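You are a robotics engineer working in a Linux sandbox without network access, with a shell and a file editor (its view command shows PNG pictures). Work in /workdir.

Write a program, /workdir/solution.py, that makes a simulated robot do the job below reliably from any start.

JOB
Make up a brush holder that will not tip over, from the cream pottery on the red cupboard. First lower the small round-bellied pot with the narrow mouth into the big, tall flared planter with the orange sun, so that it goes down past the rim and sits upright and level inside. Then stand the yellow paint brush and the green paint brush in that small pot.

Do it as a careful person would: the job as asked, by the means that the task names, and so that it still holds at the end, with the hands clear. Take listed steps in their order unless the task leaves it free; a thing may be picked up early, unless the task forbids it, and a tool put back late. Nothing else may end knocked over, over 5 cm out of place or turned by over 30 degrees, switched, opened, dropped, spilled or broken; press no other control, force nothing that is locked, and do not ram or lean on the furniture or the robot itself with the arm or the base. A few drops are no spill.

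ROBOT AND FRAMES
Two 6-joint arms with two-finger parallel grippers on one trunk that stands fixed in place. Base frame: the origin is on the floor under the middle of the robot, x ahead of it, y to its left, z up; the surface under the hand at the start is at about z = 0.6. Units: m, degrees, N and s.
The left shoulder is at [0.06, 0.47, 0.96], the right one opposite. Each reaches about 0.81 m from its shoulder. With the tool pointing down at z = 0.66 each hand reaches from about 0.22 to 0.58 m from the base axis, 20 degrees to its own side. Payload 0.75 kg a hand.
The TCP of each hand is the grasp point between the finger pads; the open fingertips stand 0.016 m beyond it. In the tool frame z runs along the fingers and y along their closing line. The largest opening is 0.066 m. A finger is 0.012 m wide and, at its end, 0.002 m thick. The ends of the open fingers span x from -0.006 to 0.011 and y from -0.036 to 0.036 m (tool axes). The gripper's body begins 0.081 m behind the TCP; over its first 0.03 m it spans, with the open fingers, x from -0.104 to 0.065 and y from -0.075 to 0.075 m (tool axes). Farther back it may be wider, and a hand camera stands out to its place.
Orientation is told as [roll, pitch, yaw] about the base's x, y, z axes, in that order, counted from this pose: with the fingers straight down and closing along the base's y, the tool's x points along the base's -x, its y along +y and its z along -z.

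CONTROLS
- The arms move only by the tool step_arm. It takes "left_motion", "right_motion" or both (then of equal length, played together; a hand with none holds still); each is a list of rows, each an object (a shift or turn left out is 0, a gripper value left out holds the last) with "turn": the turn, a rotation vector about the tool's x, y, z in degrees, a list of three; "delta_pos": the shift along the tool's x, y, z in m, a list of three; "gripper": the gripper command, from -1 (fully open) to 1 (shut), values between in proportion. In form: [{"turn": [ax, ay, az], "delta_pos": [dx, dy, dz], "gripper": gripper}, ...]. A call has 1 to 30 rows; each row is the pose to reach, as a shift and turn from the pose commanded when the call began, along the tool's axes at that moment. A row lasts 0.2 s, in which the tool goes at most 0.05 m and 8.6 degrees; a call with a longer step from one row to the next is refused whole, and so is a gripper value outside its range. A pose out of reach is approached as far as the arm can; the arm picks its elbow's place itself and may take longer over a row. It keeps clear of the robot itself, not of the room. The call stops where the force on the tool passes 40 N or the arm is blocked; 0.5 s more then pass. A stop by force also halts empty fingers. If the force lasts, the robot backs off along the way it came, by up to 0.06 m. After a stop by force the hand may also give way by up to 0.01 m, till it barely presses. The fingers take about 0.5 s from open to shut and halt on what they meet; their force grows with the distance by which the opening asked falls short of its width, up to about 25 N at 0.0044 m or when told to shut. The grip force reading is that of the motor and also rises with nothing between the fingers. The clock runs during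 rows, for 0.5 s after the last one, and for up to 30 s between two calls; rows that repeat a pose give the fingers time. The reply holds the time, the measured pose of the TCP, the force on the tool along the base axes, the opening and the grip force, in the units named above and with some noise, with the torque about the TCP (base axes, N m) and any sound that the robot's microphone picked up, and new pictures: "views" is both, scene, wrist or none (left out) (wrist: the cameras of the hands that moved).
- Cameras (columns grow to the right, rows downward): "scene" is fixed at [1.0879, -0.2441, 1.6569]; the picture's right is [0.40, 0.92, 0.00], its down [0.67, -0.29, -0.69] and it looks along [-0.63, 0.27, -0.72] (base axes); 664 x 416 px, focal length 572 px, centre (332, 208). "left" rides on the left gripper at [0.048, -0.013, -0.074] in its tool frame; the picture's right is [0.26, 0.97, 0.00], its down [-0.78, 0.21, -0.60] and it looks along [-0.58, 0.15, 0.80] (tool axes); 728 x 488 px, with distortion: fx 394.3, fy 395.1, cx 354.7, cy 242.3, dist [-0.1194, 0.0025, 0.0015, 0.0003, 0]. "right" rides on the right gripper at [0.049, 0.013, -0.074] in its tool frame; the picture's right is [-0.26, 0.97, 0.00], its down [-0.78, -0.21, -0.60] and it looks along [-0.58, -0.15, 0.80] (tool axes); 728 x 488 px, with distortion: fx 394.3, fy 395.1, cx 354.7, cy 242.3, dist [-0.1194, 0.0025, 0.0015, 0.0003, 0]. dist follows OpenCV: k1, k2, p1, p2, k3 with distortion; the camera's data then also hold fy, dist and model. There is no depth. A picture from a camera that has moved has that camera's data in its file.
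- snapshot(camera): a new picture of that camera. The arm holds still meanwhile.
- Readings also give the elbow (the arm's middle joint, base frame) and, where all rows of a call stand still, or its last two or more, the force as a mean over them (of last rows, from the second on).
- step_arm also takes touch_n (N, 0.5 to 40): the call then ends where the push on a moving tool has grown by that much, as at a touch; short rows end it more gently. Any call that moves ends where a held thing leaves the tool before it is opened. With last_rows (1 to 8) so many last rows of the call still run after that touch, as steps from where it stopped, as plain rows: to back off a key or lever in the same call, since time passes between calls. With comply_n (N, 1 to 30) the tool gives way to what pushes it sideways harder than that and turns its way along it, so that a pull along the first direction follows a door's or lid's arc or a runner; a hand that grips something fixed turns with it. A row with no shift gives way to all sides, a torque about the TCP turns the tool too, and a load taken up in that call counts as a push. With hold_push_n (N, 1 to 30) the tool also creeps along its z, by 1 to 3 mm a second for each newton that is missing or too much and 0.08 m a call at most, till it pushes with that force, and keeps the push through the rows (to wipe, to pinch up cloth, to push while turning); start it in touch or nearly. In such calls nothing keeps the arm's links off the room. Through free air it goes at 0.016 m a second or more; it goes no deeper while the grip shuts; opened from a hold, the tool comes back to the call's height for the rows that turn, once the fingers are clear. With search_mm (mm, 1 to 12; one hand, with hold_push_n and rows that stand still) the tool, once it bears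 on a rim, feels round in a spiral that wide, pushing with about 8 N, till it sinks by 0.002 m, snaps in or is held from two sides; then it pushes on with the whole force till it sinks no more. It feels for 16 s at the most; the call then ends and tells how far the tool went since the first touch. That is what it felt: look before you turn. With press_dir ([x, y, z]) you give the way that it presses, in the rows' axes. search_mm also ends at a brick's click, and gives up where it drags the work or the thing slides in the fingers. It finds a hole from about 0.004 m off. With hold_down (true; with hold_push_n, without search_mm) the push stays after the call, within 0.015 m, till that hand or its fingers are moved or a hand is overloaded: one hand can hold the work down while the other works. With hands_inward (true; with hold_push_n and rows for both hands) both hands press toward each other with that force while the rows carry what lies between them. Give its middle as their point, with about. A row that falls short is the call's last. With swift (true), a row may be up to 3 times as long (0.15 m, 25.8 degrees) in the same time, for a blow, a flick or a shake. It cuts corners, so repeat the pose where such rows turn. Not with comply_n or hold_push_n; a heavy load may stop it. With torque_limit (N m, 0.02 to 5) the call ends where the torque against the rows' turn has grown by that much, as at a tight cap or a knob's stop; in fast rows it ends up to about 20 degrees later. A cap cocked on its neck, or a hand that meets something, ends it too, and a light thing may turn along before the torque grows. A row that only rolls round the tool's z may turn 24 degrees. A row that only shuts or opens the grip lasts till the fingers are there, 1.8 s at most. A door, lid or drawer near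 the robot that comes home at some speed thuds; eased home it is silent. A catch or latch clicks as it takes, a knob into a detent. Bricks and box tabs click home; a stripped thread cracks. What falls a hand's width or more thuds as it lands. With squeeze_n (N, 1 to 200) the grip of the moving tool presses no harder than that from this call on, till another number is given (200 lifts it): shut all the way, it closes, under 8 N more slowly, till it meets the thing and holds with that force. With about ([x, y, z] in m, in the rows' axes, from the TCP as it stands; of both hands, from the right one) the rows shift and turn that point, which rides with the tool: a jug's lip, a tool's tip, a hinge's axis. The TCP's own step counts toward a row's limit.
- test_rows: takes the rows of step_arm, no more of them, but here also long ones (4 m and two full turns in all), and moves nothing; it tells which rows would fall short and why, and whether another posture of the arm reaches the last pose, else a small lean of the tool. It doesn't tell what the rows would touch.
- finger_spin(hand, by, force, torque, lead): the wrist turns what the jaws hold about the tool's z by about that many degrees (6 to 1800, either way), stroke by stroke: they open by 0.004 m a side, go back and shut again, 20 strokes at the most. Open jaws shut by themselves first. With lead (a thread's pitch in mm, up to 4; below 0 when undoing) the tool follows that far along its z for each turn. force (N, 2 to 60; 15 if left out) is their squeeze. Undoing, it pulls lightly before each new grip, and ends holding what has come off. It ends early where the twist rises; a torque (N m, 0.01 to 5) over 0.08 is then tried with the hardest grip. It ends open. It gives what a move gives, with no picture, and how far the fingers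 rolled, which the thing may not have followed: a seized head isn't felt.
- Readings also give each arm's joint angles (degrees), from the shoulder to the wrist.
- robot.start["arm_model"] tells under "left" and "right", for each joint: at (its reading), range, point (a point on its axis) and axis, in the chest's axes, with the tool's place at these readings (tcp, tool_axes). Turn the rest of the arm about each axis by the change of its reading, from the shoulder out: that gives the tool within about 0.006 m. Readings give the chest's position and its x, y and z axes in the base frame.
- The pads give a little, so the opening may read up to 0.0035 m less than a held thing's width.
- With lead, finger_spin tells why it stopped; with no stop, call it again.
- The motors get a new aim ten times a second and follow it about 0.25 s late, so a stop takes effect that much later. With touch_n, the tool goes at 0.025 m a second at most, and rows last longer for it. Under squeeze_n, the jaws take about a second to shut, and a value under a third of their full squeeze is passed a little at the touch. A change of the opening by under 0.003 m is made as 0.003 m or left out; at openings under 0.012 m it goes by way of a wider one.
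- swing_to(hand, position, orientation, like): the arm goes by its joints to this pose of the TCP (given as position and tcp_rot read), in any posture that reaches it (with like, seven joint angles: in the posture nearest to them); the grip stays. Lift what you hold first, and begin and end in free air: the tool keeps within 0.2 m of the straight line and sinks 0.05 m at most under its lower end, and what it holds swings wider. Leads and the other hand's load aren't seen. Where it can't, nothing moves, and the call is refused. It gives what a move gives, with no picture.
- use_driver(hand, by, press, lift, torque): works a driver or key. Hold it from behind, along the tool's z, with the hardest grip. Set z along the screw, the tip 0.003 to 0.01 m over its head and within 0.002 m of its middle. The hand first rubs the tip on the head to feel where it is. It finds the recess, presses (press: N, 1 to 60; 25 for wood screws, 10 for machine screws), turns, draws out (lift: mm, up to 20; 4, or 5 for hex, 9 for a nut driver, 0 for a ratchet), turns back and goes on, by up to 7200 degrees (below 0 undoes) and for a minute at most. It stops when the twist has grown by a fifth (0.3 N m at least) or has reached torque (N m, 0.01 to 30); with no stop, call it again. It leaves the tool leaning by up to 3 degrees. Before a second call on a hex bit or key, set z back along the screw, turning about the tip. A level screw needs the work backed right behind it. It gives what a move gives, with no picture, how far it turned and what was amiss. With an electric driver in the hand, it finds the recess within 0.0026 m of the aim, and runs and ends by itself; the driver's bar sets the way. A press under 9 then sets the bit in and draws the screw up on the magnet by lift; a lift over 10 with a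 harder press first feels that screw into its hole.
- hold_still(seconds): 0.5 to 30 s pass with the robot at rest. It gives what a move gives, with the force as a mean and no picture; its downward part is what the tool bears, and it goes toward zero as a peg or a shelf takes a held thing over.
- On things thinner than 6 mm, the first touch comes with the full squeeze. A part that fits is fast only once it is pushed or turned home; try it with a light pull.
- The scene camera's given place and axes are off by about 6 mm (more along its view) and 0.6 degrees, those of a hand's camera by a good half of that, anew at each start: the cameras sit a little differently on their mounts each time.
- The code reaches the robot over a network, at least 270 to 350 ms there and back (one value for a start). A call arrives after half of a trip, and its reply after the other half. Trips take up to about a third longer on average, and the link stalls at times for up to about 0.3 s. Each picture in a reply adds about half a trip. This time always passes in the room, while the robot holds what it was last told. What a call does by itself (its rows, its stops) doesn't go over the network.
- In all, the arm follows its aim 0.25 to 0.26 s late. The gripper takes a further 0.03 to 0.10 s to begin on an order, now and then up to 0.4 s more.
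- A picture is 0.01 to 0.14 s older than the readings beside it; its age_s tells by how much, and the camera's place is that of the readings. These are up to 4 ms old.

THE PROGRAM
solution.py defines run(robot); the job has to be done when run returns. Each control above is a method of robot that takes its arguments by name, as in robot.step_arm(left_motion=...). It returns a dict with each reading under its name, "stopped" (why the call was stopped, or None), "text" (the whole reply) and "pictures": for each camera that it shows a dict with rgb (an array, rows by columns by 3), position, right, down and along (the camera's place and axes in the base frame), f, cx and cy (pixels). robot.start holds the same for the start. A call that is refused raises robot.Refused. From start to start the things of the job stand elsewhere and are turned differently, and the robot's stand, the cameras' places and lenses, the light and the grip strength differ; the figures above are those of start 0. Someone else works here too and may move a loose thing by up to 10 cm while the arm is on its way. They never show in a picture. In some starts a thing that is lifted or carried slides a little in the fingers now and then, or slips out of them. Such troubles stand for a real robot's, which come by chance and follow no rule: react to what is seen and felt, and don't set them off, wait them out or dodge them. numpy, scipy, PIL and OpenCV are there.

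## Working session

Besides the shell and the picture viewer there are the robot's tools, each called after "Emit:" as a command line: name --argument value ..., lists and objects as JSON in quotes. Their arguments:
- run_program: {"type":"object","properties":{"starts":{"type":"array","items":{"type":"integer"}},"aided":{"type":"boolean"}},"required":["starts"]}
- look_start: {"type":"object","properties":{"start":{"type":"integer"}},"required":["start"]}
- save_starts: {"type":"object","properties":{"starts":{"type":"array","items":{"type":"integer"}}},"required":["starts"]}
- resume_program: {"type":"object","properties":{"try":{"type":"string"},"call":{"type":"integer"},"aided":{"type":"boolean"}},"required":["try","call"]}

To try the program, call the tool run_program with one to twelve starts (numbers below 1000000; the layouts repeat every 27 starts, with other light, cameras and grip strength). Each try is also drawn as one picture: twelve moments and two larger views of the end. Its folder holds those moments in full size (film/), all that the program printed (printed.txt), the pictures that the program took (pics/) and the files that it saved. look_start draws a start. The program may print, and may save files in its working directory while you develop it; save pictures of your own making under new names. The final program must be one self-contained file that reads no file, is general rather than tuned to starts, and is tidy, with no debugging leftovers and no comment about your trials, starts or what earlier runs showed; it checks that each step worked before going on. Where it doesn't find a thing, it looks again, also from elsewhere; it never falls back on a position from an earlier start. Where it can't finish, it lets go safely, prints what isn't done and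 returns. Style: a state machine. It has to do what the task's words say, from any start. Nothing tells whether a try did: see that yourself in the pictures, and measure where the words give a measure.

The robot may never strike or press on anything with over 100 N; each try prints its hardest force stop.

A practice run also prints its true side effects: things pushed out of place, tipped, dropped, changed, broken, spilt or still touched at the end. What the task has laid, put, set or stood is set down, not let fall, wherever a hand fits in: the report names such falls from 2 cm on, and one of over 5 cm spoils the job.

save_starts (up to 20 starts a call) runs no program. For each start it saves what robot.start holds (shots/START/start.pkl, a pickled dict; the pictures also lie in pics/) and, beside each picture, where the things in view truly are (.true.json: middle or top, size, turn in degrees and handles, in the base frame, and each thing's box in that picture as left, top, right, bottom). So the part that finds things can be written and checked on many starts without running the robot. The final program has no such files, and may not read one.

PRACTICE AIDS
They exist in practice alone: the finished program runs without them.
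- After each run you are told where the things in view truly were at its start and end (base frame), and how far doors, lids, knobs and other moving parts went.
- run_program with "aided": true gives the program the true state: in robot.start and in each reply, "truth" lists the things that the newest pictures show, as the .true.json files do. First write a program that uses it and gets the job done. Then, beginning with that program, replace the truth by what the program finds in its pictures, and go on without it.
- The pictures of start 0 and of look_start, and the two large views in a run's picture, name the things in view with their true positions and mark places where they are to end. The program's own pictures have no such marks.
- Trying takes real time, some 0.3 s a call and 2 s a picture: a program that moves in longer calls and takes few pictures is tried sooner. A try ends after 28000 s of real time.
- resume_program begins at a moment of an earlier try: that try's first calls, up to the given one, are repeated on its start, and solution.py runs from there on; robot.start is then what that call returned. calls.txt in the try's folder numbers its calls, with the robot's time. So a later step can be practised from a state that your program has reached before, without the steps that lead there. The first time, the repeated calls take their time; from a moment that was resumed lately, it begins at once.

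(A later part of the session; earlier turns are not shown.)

View /workdir/t.png

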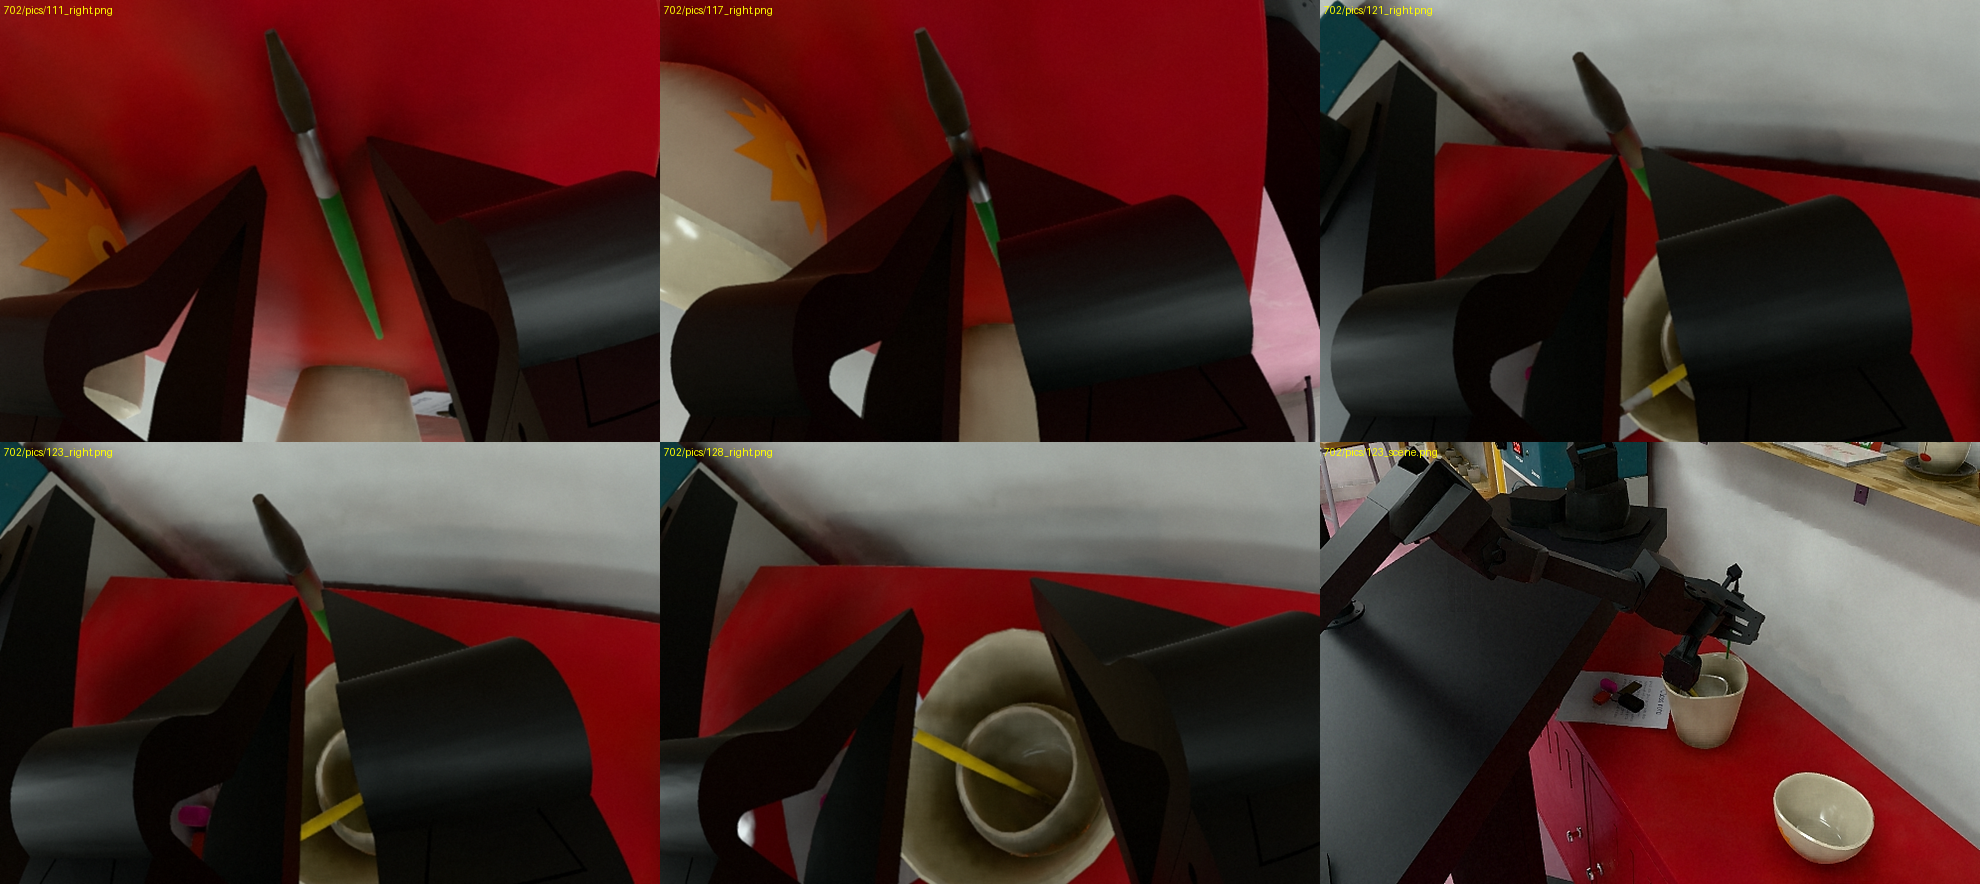

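```bash
cd /workdir; sed -n '/^class Brush/,/^class [A-Z]/p' src/c_things.py; cat src/d_world.py
```

```text
class Brush(Thing):
    """A paint brush; its z axis runs from the handle's end to the bristles."""

    LENGTH, HANDLE, FERRULE, RADIUS = 0.18, 0.129, 0.155, 0.004
    STATIONS = np.linspace(0.008, 0.122, 16)
    height = LENGTH

    def __str__(self):
        return f"the {self.name} brush"

    def thickness(self, s):
        return np.interp(s, [0, 0.10, self.HANDLE], [0.0023, 0.0042, 0.0038])

    def spheres(self):
        return np.linspace(0.003, self.LENGTH - 0.003, 16)[:, None] * UP, np.full(16, self.RADIUS)

    def gap(self, local):
        along = local[..., 2] - np.clip(local[..., 2], 0, self.LENGTH)
        return np.sqrt(local[..., 0] ** 2 + local[..., 1] ** 2 + along ** 2) - self.RADIUS

    def features(self, view, seen, waves):
        tint = "paint" if self.on_top else self.name

        def across(at, scale):
            half = self.thickness(self.STATIONS)[:, None] * scale
            core = np.mean([at(tint, k * half) for k in np.linspace(-1, 1, 7)], 0)
            return 3 * (core - np.maximum(at(tint, -1.3 * half - 2), at(tint, 1.3 * half + 2)))

        def ends(at, scale):
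            beyond = np.maximum(at("dark", 2 + 0.002 * scale), at("dark", 2 + 0.005 * scale))
            fall = at(tint, -1.5) - at(tint, 1.5)
            return 3 * fall * ramp(at(tint, -1.5) - 1.5 * at(tint, 3 + 0.004 * scale), 0, 0.1) * (1 - beyond)

        def rough_handle(at, scale):
            aside = 2 + 0.006 * scale
            ridge = 2 * at(self.name, 0) - at(self.name, -aside) - at(self.name, aside)
            return ridge / np.minimum(0.003 * scale, 1)

        def rough_ends(at, _):
            return 6 * (at(self.name, -1.5) - at(self.name, 1.5))

        def tangents(points):
            return unit(view.pixels(seen.apply(points + 0.001 * UP)) - view.pixels(seen.apply(points)))

        line, tips = self.STATIONS[:, None] * UP, np.array([0, self.HANDLE])[:, None] * UP
        return [Feature(line, None, tangents(line)[:, ::-1] * [1, -1], across, rough_handle),
                Feature(tips, None, tangents(tips) * [[-1], [1]], ends, rough_ends)]

    def probes(self, view, seen, waves):
        return np.r_[self.STATIONS, np.linspace(0.138, 0.162, 5)][:, None] * UP

    def colour(self, view, u):
        return ramp(view.at("paint", u), 0.2, 0.35)


class Fingers(Thing):


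# ---------------------------------------------------------------- the estimate of the world

def top_points(step, z=TOP):
    """A grid over all of the level that the top can take up, as rows by columns by 3."""
    x, y = np.meshgrid(np.arange(0.05, 0.85, step), np.arange(-0.8, 0.8, step), indexing="ij")
    return np.stack([x, y, np.full_like(x, z)], -1)


CELLS = top_points(0.01)
DRIFT = np.r_[[0.0013] * 3, [0.3 * DEG] * 3]   # part of a tool's error that changes with the posture


class World:
    """Kalman filter over the errors of the cameras and arms and over the poses of the things."""

    def __init__(self):
        self.things = make_things()
        self.fingers = {hand: Fingers(hand) for hand in HANDS}
        self.readings, self.mounts = {}, {}
        self.back = None               # the top's back edge: its normal and its distance
        self.back_seen = None          # how well a picture showed it, that picture, and two sight lines to it
        self.upset = False             # whether something may have fallen since it was last looked at
        self.lost_at = None            # where the planter stood when it was last lost from sight
        self.bare = np.zeros(CELLS.shape[:2], bool)
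        self.random = np.random.default_rng(0)
        spreads = {"scene": np.r_[0.003, 0.003, 0.010, [0.4 * DEG] * 3]}
        for hand in HANDS:
            spreads[hand, "joints"] = np.array([1, 0.7, 1, 1.5, 2.5, 4]) * DEG
            spreads[hand, "mount"] = np.r_[0.0025, 0.0025, 0.005, [0.3 * DEG] * 3]
            spreads[hand, "offset"] = np.full(3, 0.002)
            spreads[hand, "drift"] = DRIFT
        for name in self.things:
            spreads[name] = np.zeros(6)
            spreads[name, "waves"] = np.full(8 if isinstance(self.things[name], Vessel) else 0, 0.7)
        ends = np.cumsum([len(s) for s in spreads.values()])
        self.at = {key: slice(end - len(s), end) for (key, s), end in zip(spreads.items(), ends)}
        self.P = np.diag(np.concatenate(list(spreads.values())) ** 2)
        self.x = np.zeros(len(self.P))
        self.x[self.at["scene"]][2] = 0.006

    # poses for the estimate, or for a batch of states X

    def error(self, key, X=None):
        e = (self.x if X is None else X)[..., self.at[key]]
        return Pose(e[..., :3], rot(e[..., 3:]))

    def tool(self, hand, reading=None, X=None):
        """Where the tool truly is when the motors give this reading."""
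        X, reading = self.x if X is None else X, reading or self.readings[hand]
        bent = tool_at(hand, reading.q + X[..., self.at[hand, "joints"]])
        pose = bent @ tool_at(hand, reading.q).inv() @ reading.pose
        drift = self.error((hand, "drift"), X)
        return Pose(pose.p + drift.p, drift.R @ pose.R) @ Pose(X[..., self.at[hand, "offset"]], np.eye(3))

    def joints(self, hand):
        return inverse(hand, self.tool(hand))

    def motor_joints(self, hand, q):
        """What the motors have to read for the arm to stand at the true joint vectors q."""
        pose = tool_at(hand, q) @ Pose(-self.x[self.at[hand, "offset"]], np.eye(3))
        drift = self.error((hand, "drift"))
        exact = inverse(hand, Pose(pose.p - drift.p, drift.R.T @ pose.R))
        return np.where(np.abs(exact - q).max(-1, keepdims=True) < 0.3, exact, q) - self.x[self.at[hand, "joints"]]

    def camera(self, view, X=None):
        if view.camera == "scene":
            return view.given @ self.error("scene", X)
        reading = view.readings[view.camera]
        mount = self.mounts.setdefault(view.camera, reading.pose.inv() @ view.given)
        return self.tool(view.camera, reading, X) @ mount @ self.error((view.camera, "mount"), X)

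    def local(self, thing, X=None):
        """A thing's pose in the frame of what carries it."""
        if thing.name not in self.at:
            return thing.pose
        e = self.error(thing.name, X)
        return Pose(thing.pose.p + e.p, e.R @ thing.pose.R)

    def where(self, thing, view=None, X=None):
        if thing.hand is None:
            return self.local(thing, X)
        return self.tool(thing.hand, view and view.readings[thing.hand], X) @ self.local(thing, X)

    def middle(self, thing):
        pose = self.where(thing)
        return pose.p + pose.axis * thing.height / 2

    def waves(self, thing, X=None):
        return (self.x if X is None else X)[..., self.at.get((thing.name, "waves"), slice(0))]

    def is_bare(self, points):
        """Whether some picture has shown the bare top under these points."""
        i, j = (np.round((points[..., k] - CELLS[0, 0, k]) / 0.01).astype(int) for k in (0, 1))
        return self.bare[np.clip(i, 0, len(self.bare) - 1), np.clip(j, 0, self.bare.shape[1] - 1)]

    def inset(self, points):
        """How far points are inside the top's front and back edges."""
        depth = self.back[1] - points @ self.back[0]
        return np.minimum(depth, TOP_DEPTH - depth)

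    def beyond_lost(self, points):
        """How far points are from all that the planter and its contents may take up while it is lost."""
        planter = self.things["planter"]
        if planter.known or self.lost_at is None:
            return 1
        offset = points - self.lost_at
        return corner_gap(length(offset[..., :2]) - planter.radius - 0.08, offset[..., 2] - Brush.LENGTH)

    def vessels(self):
        return [t for t in self.things.values() if t.known and isinstance(t, Vessel)]

    def contents(self, vessel):
        return [t for t in self.things.values() if t.inside and vessel in (t.inside, t.inside.inside)]

    # changes of the world

    def reset(self, key, covariance):
        block = self.at[key]
        self.x[block], self.P[block], self.P[:, block] = 0, 0, 0
        self.P[block, block] = covariance

    def put(self, thing, pose, shift, turn, hand=None, inside=None, pivot=None):
        """Sets a thing's pose with fresh spreads of position and of rotation about a pivot."""
        thing.pose, thing.hand, thing.inside = pose, hand, inside
        self.reset(thing.name, 0)
        self.loosen(thing, shift, turn, pivot)

    def loosen(self, thing, shift, turn=(0, 0, 0), pivot=None):
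        """Widens the spread of a pose; `shift` and `turn` are spreads by axis or rows of directions."""
        shift, turn = (np.diag(a) if np.ndim(a) == 1 else np.array(a) for a in (shift, turn))
        arm = np.zeros(3) if pivot is None else self.local(thing).p - pivot
        modes = np.block([[shift, 0 * shift], [np.cross(turn, arm), turn]])
        self.P[self.at[thing.name], self.at[thing.name]] += modes.T @ modes

    def put_on_top(self, thing, pose, spread):
        self.forget(thing)
        middle = pose.p + pose.axis * thing.height / 2
        if isinstance(thing, Brush):
            pose = lying(middle, bearing(pose.axis))
            self.put(thing, pose, [spread, spread, 0.0003], [0, 0, 10 * spread], pivot=np.r_[middle[:2], pose.p[2]])
        elif is_tipped(pose):
            turns = [25 * spread * UP, 3 * DEG * pose.R[:, 1], 0 * UP]
            self.put(thing, pose, [spread, spread, 0.001], turns, pivot=middle)
        else:
            self.put(thing, Pose(np.r_[pose.p[:2], TOP], np.eye(3)), [spread, spread, 0], [0, 0, 0])

    def put_inside(self, thing, pose, vessel):
        """Sets the pose of the pot in the planter, or of a brush that stands in or leans on a vessel."""
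        if isinstance(thing, Vessel):
            self.put(thing, pose, [0.003] * 3, np.array([4, 4, 2]) * DEG, None, vessel, pose.p + 0.04 * pose.axis)
        else:
            self.put(thing, pose, [0.004, 0.004, 0.001], np.full(3, 3 * DEG), None, vessel, pose.p + 0.08 * pose.axis)

    def allow_slide(self, thing):
        """Widens the spread of a held thing's pose by what it can slide and swivel between the pads."""
        if isinstance(thing, Vessel):
            self.loosen(thing, [0.0025, 0.0005, 0.0025], np.array([4, 5, 2]) * DEG, np.zeros(3))
        else:
            shifts = [0.005 * self.local(thing).axis, [0, 0.0003, 0], [0, 0, 0.001]]
            self.loosen(thing, shifts, np.array([0.5, 3, 0.5]) * DEG, np.zeros(3))

    def forget(self, thing):
        thing.pose = thing.hand = thing.inside = None
        self.reset((thing.name, "waves"), np.eye(len(self.waves(thing))) / 2)

    def note_reading(self, hand, reading):
        moved = length(reading.q - self.readings[hand].q) if hand in self.readings else 0
        self.readings[hand] = reading
        self.redraw(hand, moved / 0.8)

    def redraw(self, hand, amount):
        """Lets the posture-bound part of a tool's error fade and be renewed."""
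        block, keep = self.at[hand, "drift"], np.exp(-amount)
        self.x[block] *= keep
        self.P[block] *= keep
        self.P[:, block] *= keep
        self.P[block, block] += (1 - keep ** 2) * np.diag(DRIFT ** 2)

    # what a picture can show

    def hidden(self, points, eye, view=None, but=None, margin=0.003):
        """Whether the beam, the shelf or a vessel lies between the eye and points in the base frame."""
        def level(z):
            t = (z - points[:, 2]) / (eye[2] - points[:, 2] + 1e-9)
            return points + t[:, None] * (eye - points), (t > 0) & (t < 1)

        covered = np.zeros(len(points), bool)
        for z in BEAM_Z:
            p, between = level(z)
            covered |= between & (p[:, 0] < BEAM_FRONT + margin) & (np.abs(p[:, 1]) < BEAM_SIDE)
        if self.back:
            p, between = level(SHELF_Z[1])
            covered |= between & (p @ self.back[0] > self.back[1] - 0.01)
        for vessel in self.vessels():
            if vessel is not but:
                into = self.where(vessel, view).inv()
                covered |= vessel.hides(into.apply(points), into.apply(eye[None])[0], margin)
        return covered

    def visible(self, view, thing, points, X=None):
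        """Pixel positions of a thing's points, which of them are in plain view, and pixels per metre."""
        camera, points = self.camera(view, X), self.where(thing, view, X).apply(points)
        ahead = camera.inv().apply(points)
        u = view.pixels(ahead)
        ok = view.shows(u) & (ahead[:, 2] > 0.03)
        if not isinstance(thing, Fingers):
            ok &= ~self.hidden(points, camera.p, view, but=thing)
        return u, ok, view.f[0] / np.maximum(ahead[:, 2:], 0.03)

    def evidence(self, view, thing):
        """How many of a thing's probe points show its colour, show the bare top, and could be seen."""
        seen = self.camera(view).inv() @ self.where(thing, view)
        if seen.p[2] < 0.02 and isinstance(thing, Vessel):
            return 0, 0, 0
        probes = thing.probes(view, seen, self.waves(thing))
        u, ok, _ = self.visible(view, thing, probes)
        colour = thing.colour(view, u)
        counts = colour, ramp(view.at("bare", u, 1.2), 0.8, 0.95), 1 - view.at("dark", u) * (1 - colour)
        return tuple(float(c[ok].sum()) / len(probes) for c in counts)

    # the filter's update

    def project(self, view, thing, feature, X):
        points = feature.points
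        if feature.bend is not None:
            points = points + np.einsum("nik,...k->...ni", feature.bend, self.waves(thing, X))
        return view.pixels((self.camera(view, X).inv() @ self.where(thing, view, X)).apply(points))

    def gather(self, view, things, x):
        """The features that this state puts in the picture, with their pixels and Jacobians."""
        found, X = [], x + 1e-6 * np.eye(len(x))
        for thing in things:
            seen, waves = self.camera(view, x).inv() @ self.where(thing, view, x), self.waves(thing, x)
            if seen.p[2] < 0.02 and isinstance(thing, Vessel):
                continue
            for feature in thing.features(view, seen, waves):
                points = feature.points if feature.bend is None else feature.points + feature.bend @ waves
                u, ok, scale = self.visible(view, thing, points, x)
                if isinstance(thing, Brush) and thing.hand == view.camera:      # it may run behind a finger
                    in_front = self.local(thing, x).apply(points)[:, 0] > -0.012
                    ok &= in_front | (view.at("from fingers", u) > 3 + thing.thickness(points[:, 2]) * scale[:, 0])
                if ok.any():
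                    J = ((self.project(view, thing, feature, X) - u) * feature.normal).sum(-1).T / 1e-6
                    found.append((thing, feature, u, ok, scale, J))
        return found

    def align(self, view, things, root):
        """A first guess by random search, for pictures that may lie many pixels off the estimate."""
        x, modes = self.x, root.T
        for blur in (5, 3, 2):
            found = self.gather(view, things, x)
            if not found:
                break
            X = x + self.random.standard_normal((700, len(modes))) @ modes
            score = np.zeros(len(X))
            for thing, feature, _, ok, scale, _ in found:
                at = view.across(self.project(view, thing, feature, X), feature.normal, blur)
                score += feature.rough(at, scale[:, 0] / blur)[:, ok].sum(1)
            best = X[np.argsort(-score)[:25]]
            x = best[:8].mean(0)
            modes = np.vstack([(best - x) / 6, 0.2 * root.T])
        return x

    def update(self, view, things):
        """Fits the estimate to a picture; returns how many points of each thing matched, and of how many."""
        values, vectors = np.linalg.eigh(self.P)
        root = vectors * np.sqrt(np.maximum(values, 0))
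        x, spread, matched = self.x, root, {}
        doubt = [length(J[ok] @ root) for _, _, _, ok, _, J in self.gather(view, things, x)]
        if not doubt:
            return matched
        if np.percentile(np.concatenate(doubt), 70) > 4:
            x = self.align(view, things, root)
        for span in (14, 9, 6, 4, 3):
            rows = []
            for thing, feature, u, ok, scale, J in self.gather(view, things, x):
                reach = np.minimum(3 + 3 * length(J @ root), np.clip(3 * length(J @ spread), span, 25))
                steps = np.arange(-np.ceil(reach[ok].max()) - 1, reach[ok].max() + 2, 0.5)
                normal = feature.normal[:, None]
                score = feature.respond(view.across(u[:, None] + steps[:, None] * normal, normal), scale)
                offset, good = best_step(score, steps, reach)
                good &= ok
                noise = np.hypot(0.5, (0.0002 if isinstance(thing, Fingers) else 0.0005) * scale[good, 0])
                if len(ok) == 2:
                    noise = 2.5 * noise
                rows.append((thing, ok.sum(), J[good], offset[good], noise, np.maximum(2 * noise, reach[good] / 4)))
            if not sum(len(row[3]) for row in rows):
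                return matched
            J, offset, noise, soft = (np.concatenate([row[k] for row in rows]) for k in range(2, 6))
            shared = np.concatenate([np.full(len(row[3]), max(1, len(row[3]) / 10)) for row in rows])
            A, target, residual = J @ root, offset + J @ (x - self.x), offset
            for k in (2, 1, 1, 1):
                weight = 1 / (shared * noise ** 2 * (1 + (residual / (k * soft)) ** 2) ** 2)
                information = np.eye(len(x)) + A.T @ (A * weight[:, None])
                z = np.linalg.solve(information, A.T @ (weight * target))
                residual = target - A @ z
            x, spread = self.x + root @ z, root @ np.linalg.cholesky(np.linalg.inv(information))
        self.x, self.P = x, spread @ spread.T
        fits = np.split(np.abs(residual) < 2 * noise + 0.5, np.cumsum([len(row[3]) for row in rows]))
        for (thing, count, *_), fit in zip(rows, fits):
            matched[thing.name] = matched.get(thing.name, 0) + np.array([fit.sum(), count])
        return matched


def is_tipped(pose):
    return tilt(pose) > 45 * DEG


def fallen(middle, angle, lean):
    """Poses of the pot at rest on the top, by its middle and the heading and lean of its axis."""
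    R = axis_rot(2, angle) @ axis_rot(1, lean)
    return Pose(middle[..., :2] @ np.eye(2, 3) + (TOP + POT_MIDDLE) * UP - POT_MIDDLE * R[..., 2], R)


def pointing(foot, axis):
    """Poses of a brush by its handle's end and its axis; x points down as far as it can."""
    return Pose(foot, axis_rot(2, bearing(axis)) @ axis_rot(1, np.arccos(np.clip(axis[..., 2], -1, 1))))


def lying(middle, angle):
    """Poses of a brush that lies on the top, by its middle and the heading of its bristles."""
    axis = heading(angle)
    return pointing(middle * [1, 1, 0] + (TOP + Brush.RADIUS) * UP - axis * Brush.LENGTH / 2, axis)
```

```bash
cd /workdir && cat src/i_job.py
```

```text
# ---------------------------------------------------------------- the job as a state machine

MAX_SETBACKS, MAX_PLANS = 16, 28
HELD_WIDTH = (0.001, 0.011)        # openings at which the fingers hold a wall or a handle
LEVEL = 10 * DEG                   # a pot that stands on its base is seen to lean less than this
HARD_PLAN = 8                      # a plan that costs more is a reason to make room
TASKS = {"pot": "the small pot does not sit level in the planter",
         "yellow": "the yellow brush does not stand in the pot",
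         "green": "the green brush does not stand in the pot"}


class Job:
    """Each state is a method that does one step, checks it and returns the next state."""

    def __init__(self, robot):
        self.robot, self.world = robot, World()
        for hand in HANDS:
            self.world.note_reading(hand, read_arm(hand, robot.start))
        self.arms = {hand: Arm(robot, self.world, hand) for hand in HANDS}
        self.pot, self.planter = self.world.things["pot"], self.world.things["planter"]
        self.order = [self.world.things[name] for name in TASKS]
        self.brushes = self.order[1:]
        self.eye = np.array(robot.start["pictures"]["scene"]["position"])
        self.parked, self.moving = set(), HANDS[0]
        self.looks = dict.fromkeys(HANDS, 0)                    # pictures that tied each hand to the room
        self.plans = dict.fromkeys(self.order, 0)
        self.failed = {thing: [] for thing in self.world.things.values()}
        self.misfits = {thing: [] for thing in self.order}
        self.slid = np.zeros(3)                                 # how far the planter has been slid
        self.setbacks = self.seatings = self.carries = 0
        self.plan = self.goal = self.wanted = self.last_state = None

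    def run(self):
        state = self.survey
        while state:
            try:
                self.last_state, state = state, state()
            except (Setback, ArithmeticError, LookupError, ValueError) as setback:
                print("Setback:", setback)
                self.setbacks += 1
                state = self.recover if self.setbacks < MAX_SETBACKS else self.give_up

    # what is known

    def is_done(self, thing):
        if thing.inside is not goal_vessel(self.world, thing):
            return False
        pose = self.world.where(thing)
        return thing is not self.pot or tilt(pose) < LEVEL and pose.p[2] < TOP + FLOOR + 0.006

    def to_do(self):
        """The things still to be dealt with. A pot that will not get more level is left as it is."""
        settled = self.pot.inside and (self.seatings > 2 or len(self.world.contents(self.planter)) > 1)
        left = [t for t in self.order if not self.is_done(t) and not (t is self.pot and settled)]
        if self.pot in left and self.plans[self.pot] >= MAX_PLANS:
            return []
        return [t for t in left if self.plans[t] < MAX_PLANS]

    def missing(self):
        return self.world.back is None or not all(t.known for t in (self.planter, self.pot, self.wanted))

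    def held(self):
        return next((t for t in self.order if t.hand), None)

    def grips_something(self, hand):
        return HELD_WIDTH[0] < self.arms[hand].width < HELD_WIDTH[1]

    def grip_pose(self):
        thing = self.plan.thing
        return resting(thing, self.world.where(thing)) @ spun(self.plan.spin) @ self.plan.grip

    def goal_origin(self):
        """What `self.goal` is counted from: a goal in a vessel moves with the estimate of that vessel."""
        if self.plan.relay is not None:
            return np.zeros(3)
        vessel = goal_vessel(self.world, self.plan.thing)
        if not vessel.known:
            raise Setback(f"{vessel} is no longer where it was")
        return self.world.where(vessel).p

    def goal_tool(self, share=0.0):
        """The tool pose that has the held thing at its goal, or this share of the way up from it."""
        thing, goal = self.plan.thing, self.goal.shifted(self.goal_origin())
        rise = goal_rise(self.world, thing, goal) if self.plan.relay is None else 0.03 * UP
        return goal.shifted(share * rise) @ self.world.local(thing).inv()

    # looking and going places

    def take_in(self, pictures):
        """Feeds pictures to the estimate and returns their views, that of the scene first."""
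        views = [View(name, pictures[name], self.world.readings) for name in ("scene",) + HANDS if name in pictures]
        for view in views:
            observe(self.world, view)
            if view.camera != "scene" and view.matches() > 60:
                self.looks[view.camera] += 1
        return views

    def look(self, hand, scene=True):
        if self.held():
            self.world.allow_slide(self.held())
        pictures = self.arms[hand].rest(views="both" if scene else "wrist")["pictures"]
        if self.held() and not self.grips_something(self.held().hand):
            raise Setback(f"{self.held()} is no longer in the hand")
        return self.take_in({name: p for name, p in pictures.items() if name in ("scene", hand)})

    def park(self, hand):
        if hand in self.parked:
            return
        self.moving = hand
        for q in choose_park(self.world, hand, self.eye):
            if self.arms[hand].travel(q):
                return self.parked.add(hand)
        raise Setback(f"no place to park the {hand} arm")

    def look_clear(self):
        """Takes a picture of the scene with both arms parked, and corrects what they had hidden before."""
        for hand in HANDS:
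            self.park(hand)
        view = self.take_in(self.robot.snapshot(camera="scene")["pictures"])[0]
        find_back(self.world, view)
        mistaken = mistaken_vessels(self.world, view) if self.world.back else []
        for vessel in mistaken:
            self.world.forget(vessel)
        if mistaken:
            observe(self.world, view)

    def travel(self, hand, q, width=None):
        """Gets the other arm out of the way and goes to a true joint vector; tells whether there was a path."""
        self.park(other_hand(hand))
        self.parked.discard(hand)
        self.moving, thing = hand, self.held()
        return self.arms[hand].travel(q, width, thing and (thing, self.world.local(thing)))

    def face(self, hand, targets, steep=False, avoid=()):
        """Points a hand's camera at the targets; tells whether that could be done."""
        self.park(other_hand(hand))
        q = choose_view(self.world, hand, targets, steep, avoid)
        return q is not None and self.travel(hand, q, FULL_OPEN)

    def look_round(self, centre, size):
        """Yields the views so far as the cameras look down on a place from up to three sides."""
        targets, scene, views = centre + size * heading(np.arange(4) * np.pi / 2), [], []
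        first = min(HANDS, key=lambda hand: length(SHOULDER[hand] - centre) - 0.2 * (hand == self.moving))
        for hand in [first, first, other_hand(first), other_hand(first), first]:
            if len(views) < 3 and self.face(hand, targets, True, [view.fitted.p for view in views]):
                *scene, view = self.look(hand)
                views.append(view)
                yield scene + views

    def look_into(self, vessel):
        """Finds anew what is in a vessel, and looks whether a missing brush has come to rest at it."""
        world, witnesses = self.world, {}
        brushes = [t for t in self.brushes if not t.known or t in world.contents(vessel)]
        for views in self.look_round(world.where(vessel).p + 0.12 * UP, 0.07):
            fits, count = views[-1].matched.get("pot", (0, 0))
            if self.pot.inside is vessel and fits < 0.55 * count:
                world.forget(self.pot)
                observe(world, views[-1])
            if not vessel.known:
                return
            witnesses = {t: locate_brush(world, views, t, vessel) for t in brushes if t.inside or not t.known}
            settled = vessel is not self.planter or self.is_done(self.pot)
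            if len(views) > 2 and settled and all(count > 1 for count in witnesses.values()):
                break
        for brush, count in witnesses.items():
            if not count:
                world.forget(brush)

    def back_off(self, hand):
        """Leaves whatever the hand is close to, by the straight way that has most room."""
        arm, space = self.arms[hand], Space(self.world, hand)
        ways = unit([UP, UP - arm.tool.axis, -arm.tool.axis])
        q = inverse(hand, arm.tool.shifted(ways[:, None] * np.linspace(0.01, 0.06, 6)[:, None]))
        room = np.minimum(space.clearance(np.nan_to_num(q), arm.width), 0.03).mean(1)
        room[space.slack(q)[:, -1].min(1) < -2 * DEG] = -1
        if room.max() > -1 and space.clearance(self.world.joints(hand), arm.width) < 0.04:
            arm.line(arm.tool.shifted(0.06 * ways[room.argmax()]))

    def press_down(self, hand, target):
        """Sinks onto a tool pose in which the fingertips or the load meet what is under them."""
        arm = self.arms[hand]
        arm.line(target.shifted(0.01 * UP), 0.012)
        arm.trim(target.shifted(0.01 * UP), 0.003)
        arm.line(target.shifted(-0.003 * UP), 0.006, free=False)

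    # states

    def survey(self):
        self.take_in(self.robot.start["pictures"])
        for hand in HANDS:
            self.arms[hand].resync()
        self.look_clear()
        return self.decide

    def decide(self):
        if self.world.upset and self.pot.inside:
            return self.inspect
        to_do = self.to_do()
        if not to_do:
            return self.finish
        thing = self.wanted = self.pot if self.pot in to_do else min(to_do, key=lambda t: self.plans[t] // 7)
        self.plans[thing] += 1
        if self.missing():
            return self.search
        if thing is self.pot and self.world.upset:
            return self.examine
        self.plan = choose_plan(self.world, thing, self.failed[thing], self.misfits[thing])
        seen_enough = self.looks[self.plan.hand] > 1 if self.plan else self.last_state == self.look_again
        if not seen_enough:
            return self.look_again
        if self.plan is None or self.plan.cost > HARD_PLAN:
            others = [t for t in to_do if t is not thing and t.known]
            self.plan = choose_slide(self.world, [thing] + others, self.slid) or self.plan
        if self.plan is None:
            print(f"No way is seen to get {thing} to its place")
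            self.plans[thing] += 6
            return self.decide
        return self.approach

    def look_again(self):
        """Looks at the wanted thing with the hand that is to take it; with no plan, at the whole top first."""
        targets = self.world.where(self.wanted).apply(self.wanted.spheres()[0][::5])
        hand = self.plan.hand if self.plan else nearest_hands(targets.mean(0))[0]
        if self.plan is None:
            self.look_clear()
        self.looks[hand] += 1
        if self.face(hand, targets):
            self.look(hand)
        return self.decide

    def search(self):
        """Looks for what is missing: with the arms out of the way, into the planter, then all along the top."""
        self.world.upset |= not self.pot.known
        self.look_clear()
        for hand in HANDS:
            if self.missing():
                self.look(hand, scene=False)
        stops = []
        if self.planter.known:
            stops.append(self.world.where(self.planter).apply(self.planter.rings[-1, ::8]))
        if self.world.back is not None:
            normal, offset = self.world.back
            middle = (offset - TOP_DEPTH / 2) * normal + TOP * UP
            along = np.cross(UP, normal)
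            patch = middle - 0.45 * normal[1] * along + 0.06 * heading(np.arange(3) * 2 * np.pi / 3)
            stops += [patch + side * along + depth * normal for side in (0, 0.2, -0.2, 0.4, -0.4)
                      for depth in (0.09, -0.09)]
        for targets in stops:
            if not self.missing():
                return self.decide
            for hand in nearest_hands(targets.mean(0)):
                if self.face(hand, targets):
                    self.look(hand)
                    break
        for vessel in self.world.vessels():
            if self.missing() and self.wanted in self.brushes and vessel.known and vessel.on_top:
                self.look_into(vessel)
        if self.missing():
            print(f"What is needed for {self.wanted} was not found")
            self.plans[self.wanted] += MAX_PLANS // 2
        return self.decide

    def examine(self):
        """Looks at the pot from two places above it, to tell whether it still stands upright."""
        spot, views = self.world.middle(self.pot), []
        for views in self.look_round(spot, 0.05):
            if len(views) > 2:
                break
        score, pose = find_attitude(self.world, views[1:] or self.look(self.moving), spot)
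        self.world.forget(self.pot)
        if score > 0.25:
            self.world.upset = False
            self.world.put_on_top(self.pot, pose, 0.004)
            self.look(self.moving)
        return self.decide

    def approach(self):
        hand, thing = self.plan.hand, self.plan.thing
        planned, start = self.grip_pose(), self.world.where(thing).p
        if not self.travel(hand, inverse(hand, hover(thing, planned)), opening(thing)):
            self.failed[thing].append((hand, planned))
            return self.decide
        self.world.loosen(thing, [0.002, 0.002, 0])
        view = self.look(hand)[-1]
        if thing.on_top and thing.known and self.world.evidence(view, thing)[0] < 0.1:
            self.world.forget(thing)
        if not thing.known or length(self.grip_pose().p - planned.p) > 0.015:
            return self.decide
        if not np.isfinite(Space(self.world, hand).cost(top_stages(thing, self.grip_pose()[None]), -0.002)[0]):
            return self.decide
        if thing is self.planter:
            self.plan = self.plan._replace(relay=self.plan.relay.shifted(self.world.where(thing).p - start))
        self.arms[hand].trim(hover(thing, self.grip_pose()), 0.005)
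        return self.push if self.plan.push else self.grasp

    def push(self):
        """Tips the fallen pot back onto its base by the top of its rim."""
        arm, target = self.arms[self.plan.hand], self.grip_pose()
        way, upright = righting_stroke(self.world.where(self.pot))
        self.misfits[self.pot].append(self.plan)
        arm.line(target, 0.012, POT_LOOSE)
        arm.trim(target)
        self.world.upset = True
        for point in way[1:]:
            arm.line(Pose(point, target.R), 0.005, free=False)
        self.world.put_on_top(self.pot, upright, 0.01)
        arm.line(hover(self.pot, arm.tool))
        return self.decide

    def grasp(self):
        hand, thing = self.plan.hand, self.plan.thing
        arm, target = self.arms[hand], self.grip_pose()
        self.failed[thing].append((hand, target))
        dip = lies_flat(thing) * abs(target.R[2, 1]) * (arm.width - 0.008) / 2    # the lower fingertip lands first
        if lies_flat(thing):
            target = target.shifted(0.0045 * target.R[2, 1] * target.R[:, 1] * [1, 1, 0])   # and is to touch it first
            self.press_down(hand, target.shifted(dip * UP))
        else:
            arm.line(target, 0.012)
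            arm.trim(target)
        self.look(hand, scene=False)
        if not thing.known or length(self.grip_pose().p - arm.tool.p) > 0.014:
            raise Setback(f"{thing} is not between the fingers")
        if dip > 0.001:
            arm.scoop(target.shifted(-0.003 * UP))
        else:
            arm.shut()
        if not self.grips_something(hand):
            raise Setback(f"the fingers missed {thing}")
        if thing is self.planter:
            return self.slide
        miss = (arm.tool.inv() @ self.grip_pose()).p * [1, 0, 1]
        held = (spun(self.plan.spin if is_pottery(thing) else 0) @ self.plan.grip).inv().shifted(miss)
        turn = np.array([7, 1, 4] if is_pottery(thing) else [1, 4, 1]) * DEG
        self.world.put(thing, held, [0.001] * 3, turn, hand, pivot=np.zeros(3))
        self.carries = 0
        return self.lift

    def slide(self):
        """Draws the planter along the top, with the gripped side eased up so that it trails and cannot trip."""
        arm, start = self.arms[self.plan.hand], self.world.where(self.planter).p
        tool, shift = arm.tool, (self.plan.relay.p - start) * [1, 1, 0]
        ease = 0.003 * UP if (tool.p - start) @ shift > 0 else 0
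        self.slid += shift
        arm.line(tool.shifted(shift + ease), 0.004, free=False)
        arm.line(tool.shifted(shift), 0.004, free=False)
        moved = (arm.tool.p - tool.p) * [1, 1, 0]
        self.slid += moved - shift
        arm.rest(POT_OPEN, rows=2)
        self.world.put_on_top(self.planter, self.world.where(self.planter).shifted(moved), 0.004)
        for thing in self.world.contents(self.planter):
            self.world.put_inside(thing, self.world.where(thing).shifted(moved), thing.inside)
        arm.line(hover(self.planter, arm.tool))
        self.failed[self.planter].pop()
        return self.inspect

    def lift(self):
        thing, hand = self.held(), self.held().hand
        arm, pose = self.arms[hand], self.world.where(thing)
        low, rise = min(pose.p, pose.p + thing.height * pose.axis, key=lambda end: end[2]), 0.75 * way_up(arm.tool)
        for vessel in self.world.vessels():
            if vessel.on_top and length((low - self.world.where(vessel).p)[:2]) < vessel.radius:
                rise = max(TOP + vessel.height + 0.022 - low[2], 0.01) * UP
        if self.world.beyond_lost(low) < 0.02:
            rise = (TOP + Brush.LENGTH + 0.03 - low[2]) * UP
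        arm.line(arm.tool.shifted(rise), 0.012)
        if not is_pottery(thing):
            arm.firm_up()
        colour, bare, _ = self.world.evidence(self.look(hand)[-1], thing)
        if bare > 0.3 and bare > colour:
            raise Setback(f"{thing} is not seen in the hand")
        return self.carry

    def choose_goal(self):
        """Picks the end pose that suits the grip as it now is; failing that, a place on the top."""
        thing, hand = self.held(), self.held().hand
        space, grip = Space(self.world, hand), self.world.local(thing).inv()[None]

        def best(poses, costs):
            costs = costs + 0.5 * length((inverse(hand, poses @ grip) - self.world.joints(hand)) * REACH)
            order = cheapest(np.nan_to_num(costs.ravel(), nan=np.inf, posinf=np.inf), 1)
            return poses[np.unravel_index(order[0], costs.shape)] if len(order) else None

        def best_on_top(spots, costs):
            costs = top_costs(space, thing, spots, grip)[:, 0] + costs[:, None]
            return best(spots[:, None] @ spun(spins(thing)[0]), costs)

        goal, relay = None, self.plan.relay
        if self.carries <= 3 and relay is None and goal_vessel(self.world, thing).known:
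            poses, costs = goal_poses(self.world, thing)
            goal = best(poses, costs + goal_costs(space, thing, poses, grip)[0])
        elif self.carries <= 3 and relay is not None and room_on_top(self.world, thing, relay[None])[0] > 0:
            goal = best_on_top(relay[None], np.zeros(1))
        if goal is None:
            spots, costs = free_spots(self.world, thing)
            goal = best_on_top(spots, costs + 0.5 * self.world.random.random(len(costs)))
            if goal is None:
                raise Setback(f"no place is seen for {thing}")
            if relay is None:
                self.misfits[thing].append(self.plan)
            self.plan = self.plan._replace(relay=resting(thing, goal))
        self.goal = goal.shifted(-self.goal_origin())

    def carry(self):
        thing, hand = self.held(), self.held().hand
        self.carries += 1
        if self.carries > 7:
            raise Setback(f"{thing} cannot be brought anywhere")
        self.choose_goal()
        planned = self.goal_tool(1)
        if not self.travel(hand, inverse(hand, planned)):
            return self.carry
        self.look(hand)
        above = self.goal_tool(1)
        if length(above.p - planned.p) > 0.02 or length(rotvec(above.R @ planned.R.T)) > 6 * DEG:
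            return self.carry
        self.arms[hand].trim(above, 0.005)
        return self.lower

    def lower(self):
        thing, hand = self.held(), self.held().hand
        arm = self.arms[hand]
        if self.plan.relay is None:
            halfway = self.goal_tool(0.5 if is_pottery(thing) else 0.7)
            arm.line(halfway)
            arm.trim(halfway)
            self.look(hand)
        bears_on_it = is_pottery(thing) or self.plan.relay is not None
        if bears_on_it:
            self.press_down(hand, self.goal_tool())
        else:
            arm.line(self.goal_tool(), 0.01, free=False)
        for _ in range(2):
            self.look(hand, scene=not bears_on_it)
            off = self.world.where(thing).p - self.goal.p - self.goal_origin()
            if off[2] < (0.004 if bears_on_it else 0.008) and length(off[:2]) < 0.015:
                return self.release
            if off[2] > 0.015 or length(off[:2]) >= 0.015:
                break
            arm.line(self.goal_tool().shifted(-0.004 * UP), 0.005, free=False)
        if off[2] < 0.008 and length(off[:2]) < 0.015:
            return self.release
        raise Setback(f"{thing} does not go down to its place")

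    def release(self):
        thing, hand = self.held(), self.held().hand
        arm, pose = self.arms[hand], self.world.where(thing)
        if self.plan.relay is not None:
            self.world.put_on_top(thing, pose, 0.004)
            arm.rest(POT_OPEN if is_pottery(thing) else POT_LOOSE, rows=2)
            arm.line(hover(thing, arm.tool))
            self.failed[thing].pop()
            self.look(hand)
            return self.decide
        if is_pottery(thing):
            upright = Pose(pose.p * [1, 1, 0] + (TOP + FLOOR) * UP, rot(np.cross(pose.axis, UP)) @ pose.R)
            self.world.put_inside(thing, upright, self.planter)
            self.seatings += 1
            arm.rest(POT_LOOSE, rows=2)
            arm.line(backed(arm.tool, 0.03))
            arm.line(arm.tool.shifted(0.04 * UP))
        else:
            self.world.put_inside(thing, pose, self.pot)
            arm.rest(BRUSH_OPEN, rows=2)
            arm.line(backed(arm.tool, 0.06))
        return self.inspect

    def inspect(self):
        """Checks what the planter now holds."""
        self.world.upset &= not self.pot.inside
        if self.planter.known:
            self.look_into(self.planter)
        return self.decide

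    def recover(self):
        """Goes on with what is still in the hand; else lets go, backs off and looks afresh."""
        hand, thing = self.moving, self.held()
        arm = self.arms[hand]
        if thing and self.grips_something(hand) and self.carries <= 7:
            self.carries += 1
            return self.lift
        self.world.upset = True
        if thing:
            self.let_go()
        elif arm.width < POT_LOOSE:
            arm.rest(POT_LOOSE, rows=2)
        with suppress(Setback):
            self.back_off(hand)
        self.look(hand)
        return self.decide

    def let_go(self):
        """Lowers what is held straight down until it bears on something, and opens the hand."""
        thing = self.held()
        arm = self.arms[thing.hand]
        lowest = self.world.where(thing).apply(thing.spheres()[0])[:, 2].min() - 0.01
        self.world.forget(thing)
        if self.grips_something(arm.hand):
            with suppress(Setback):
                arm.line(arm.tool.shifted((TOP - lowest) * UP), 0.008, free=False, touch_n=10)
        arm.rest(POT_OPEN, rows=2)

    def finish(self):
        self.look_clear()
        return self.decide if self.to_do() else self.report

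    def give_up(self):
        with suppress(Setback, ArithmeticError, LookupError, ValueError):
            if self.held():
                self.let_go()
            self.arms[self.moving].rest(max(self.arms[self.moving].width, POT_LOOSE))
            self.back_off(self.moving)
            for hand in HANDS:
                self.park(hand)
        return self.report

    def report(self):
        undone = [TASKS[thing.name] for thing in self.order if not self.is_done(thing)]
        if undone:
            print("Not done:", "; ".join(undone))
        else:
            print("Done: the pot sits in the planter and both brushes stand in it")


def run(robot):
    Job(robot).run()
```

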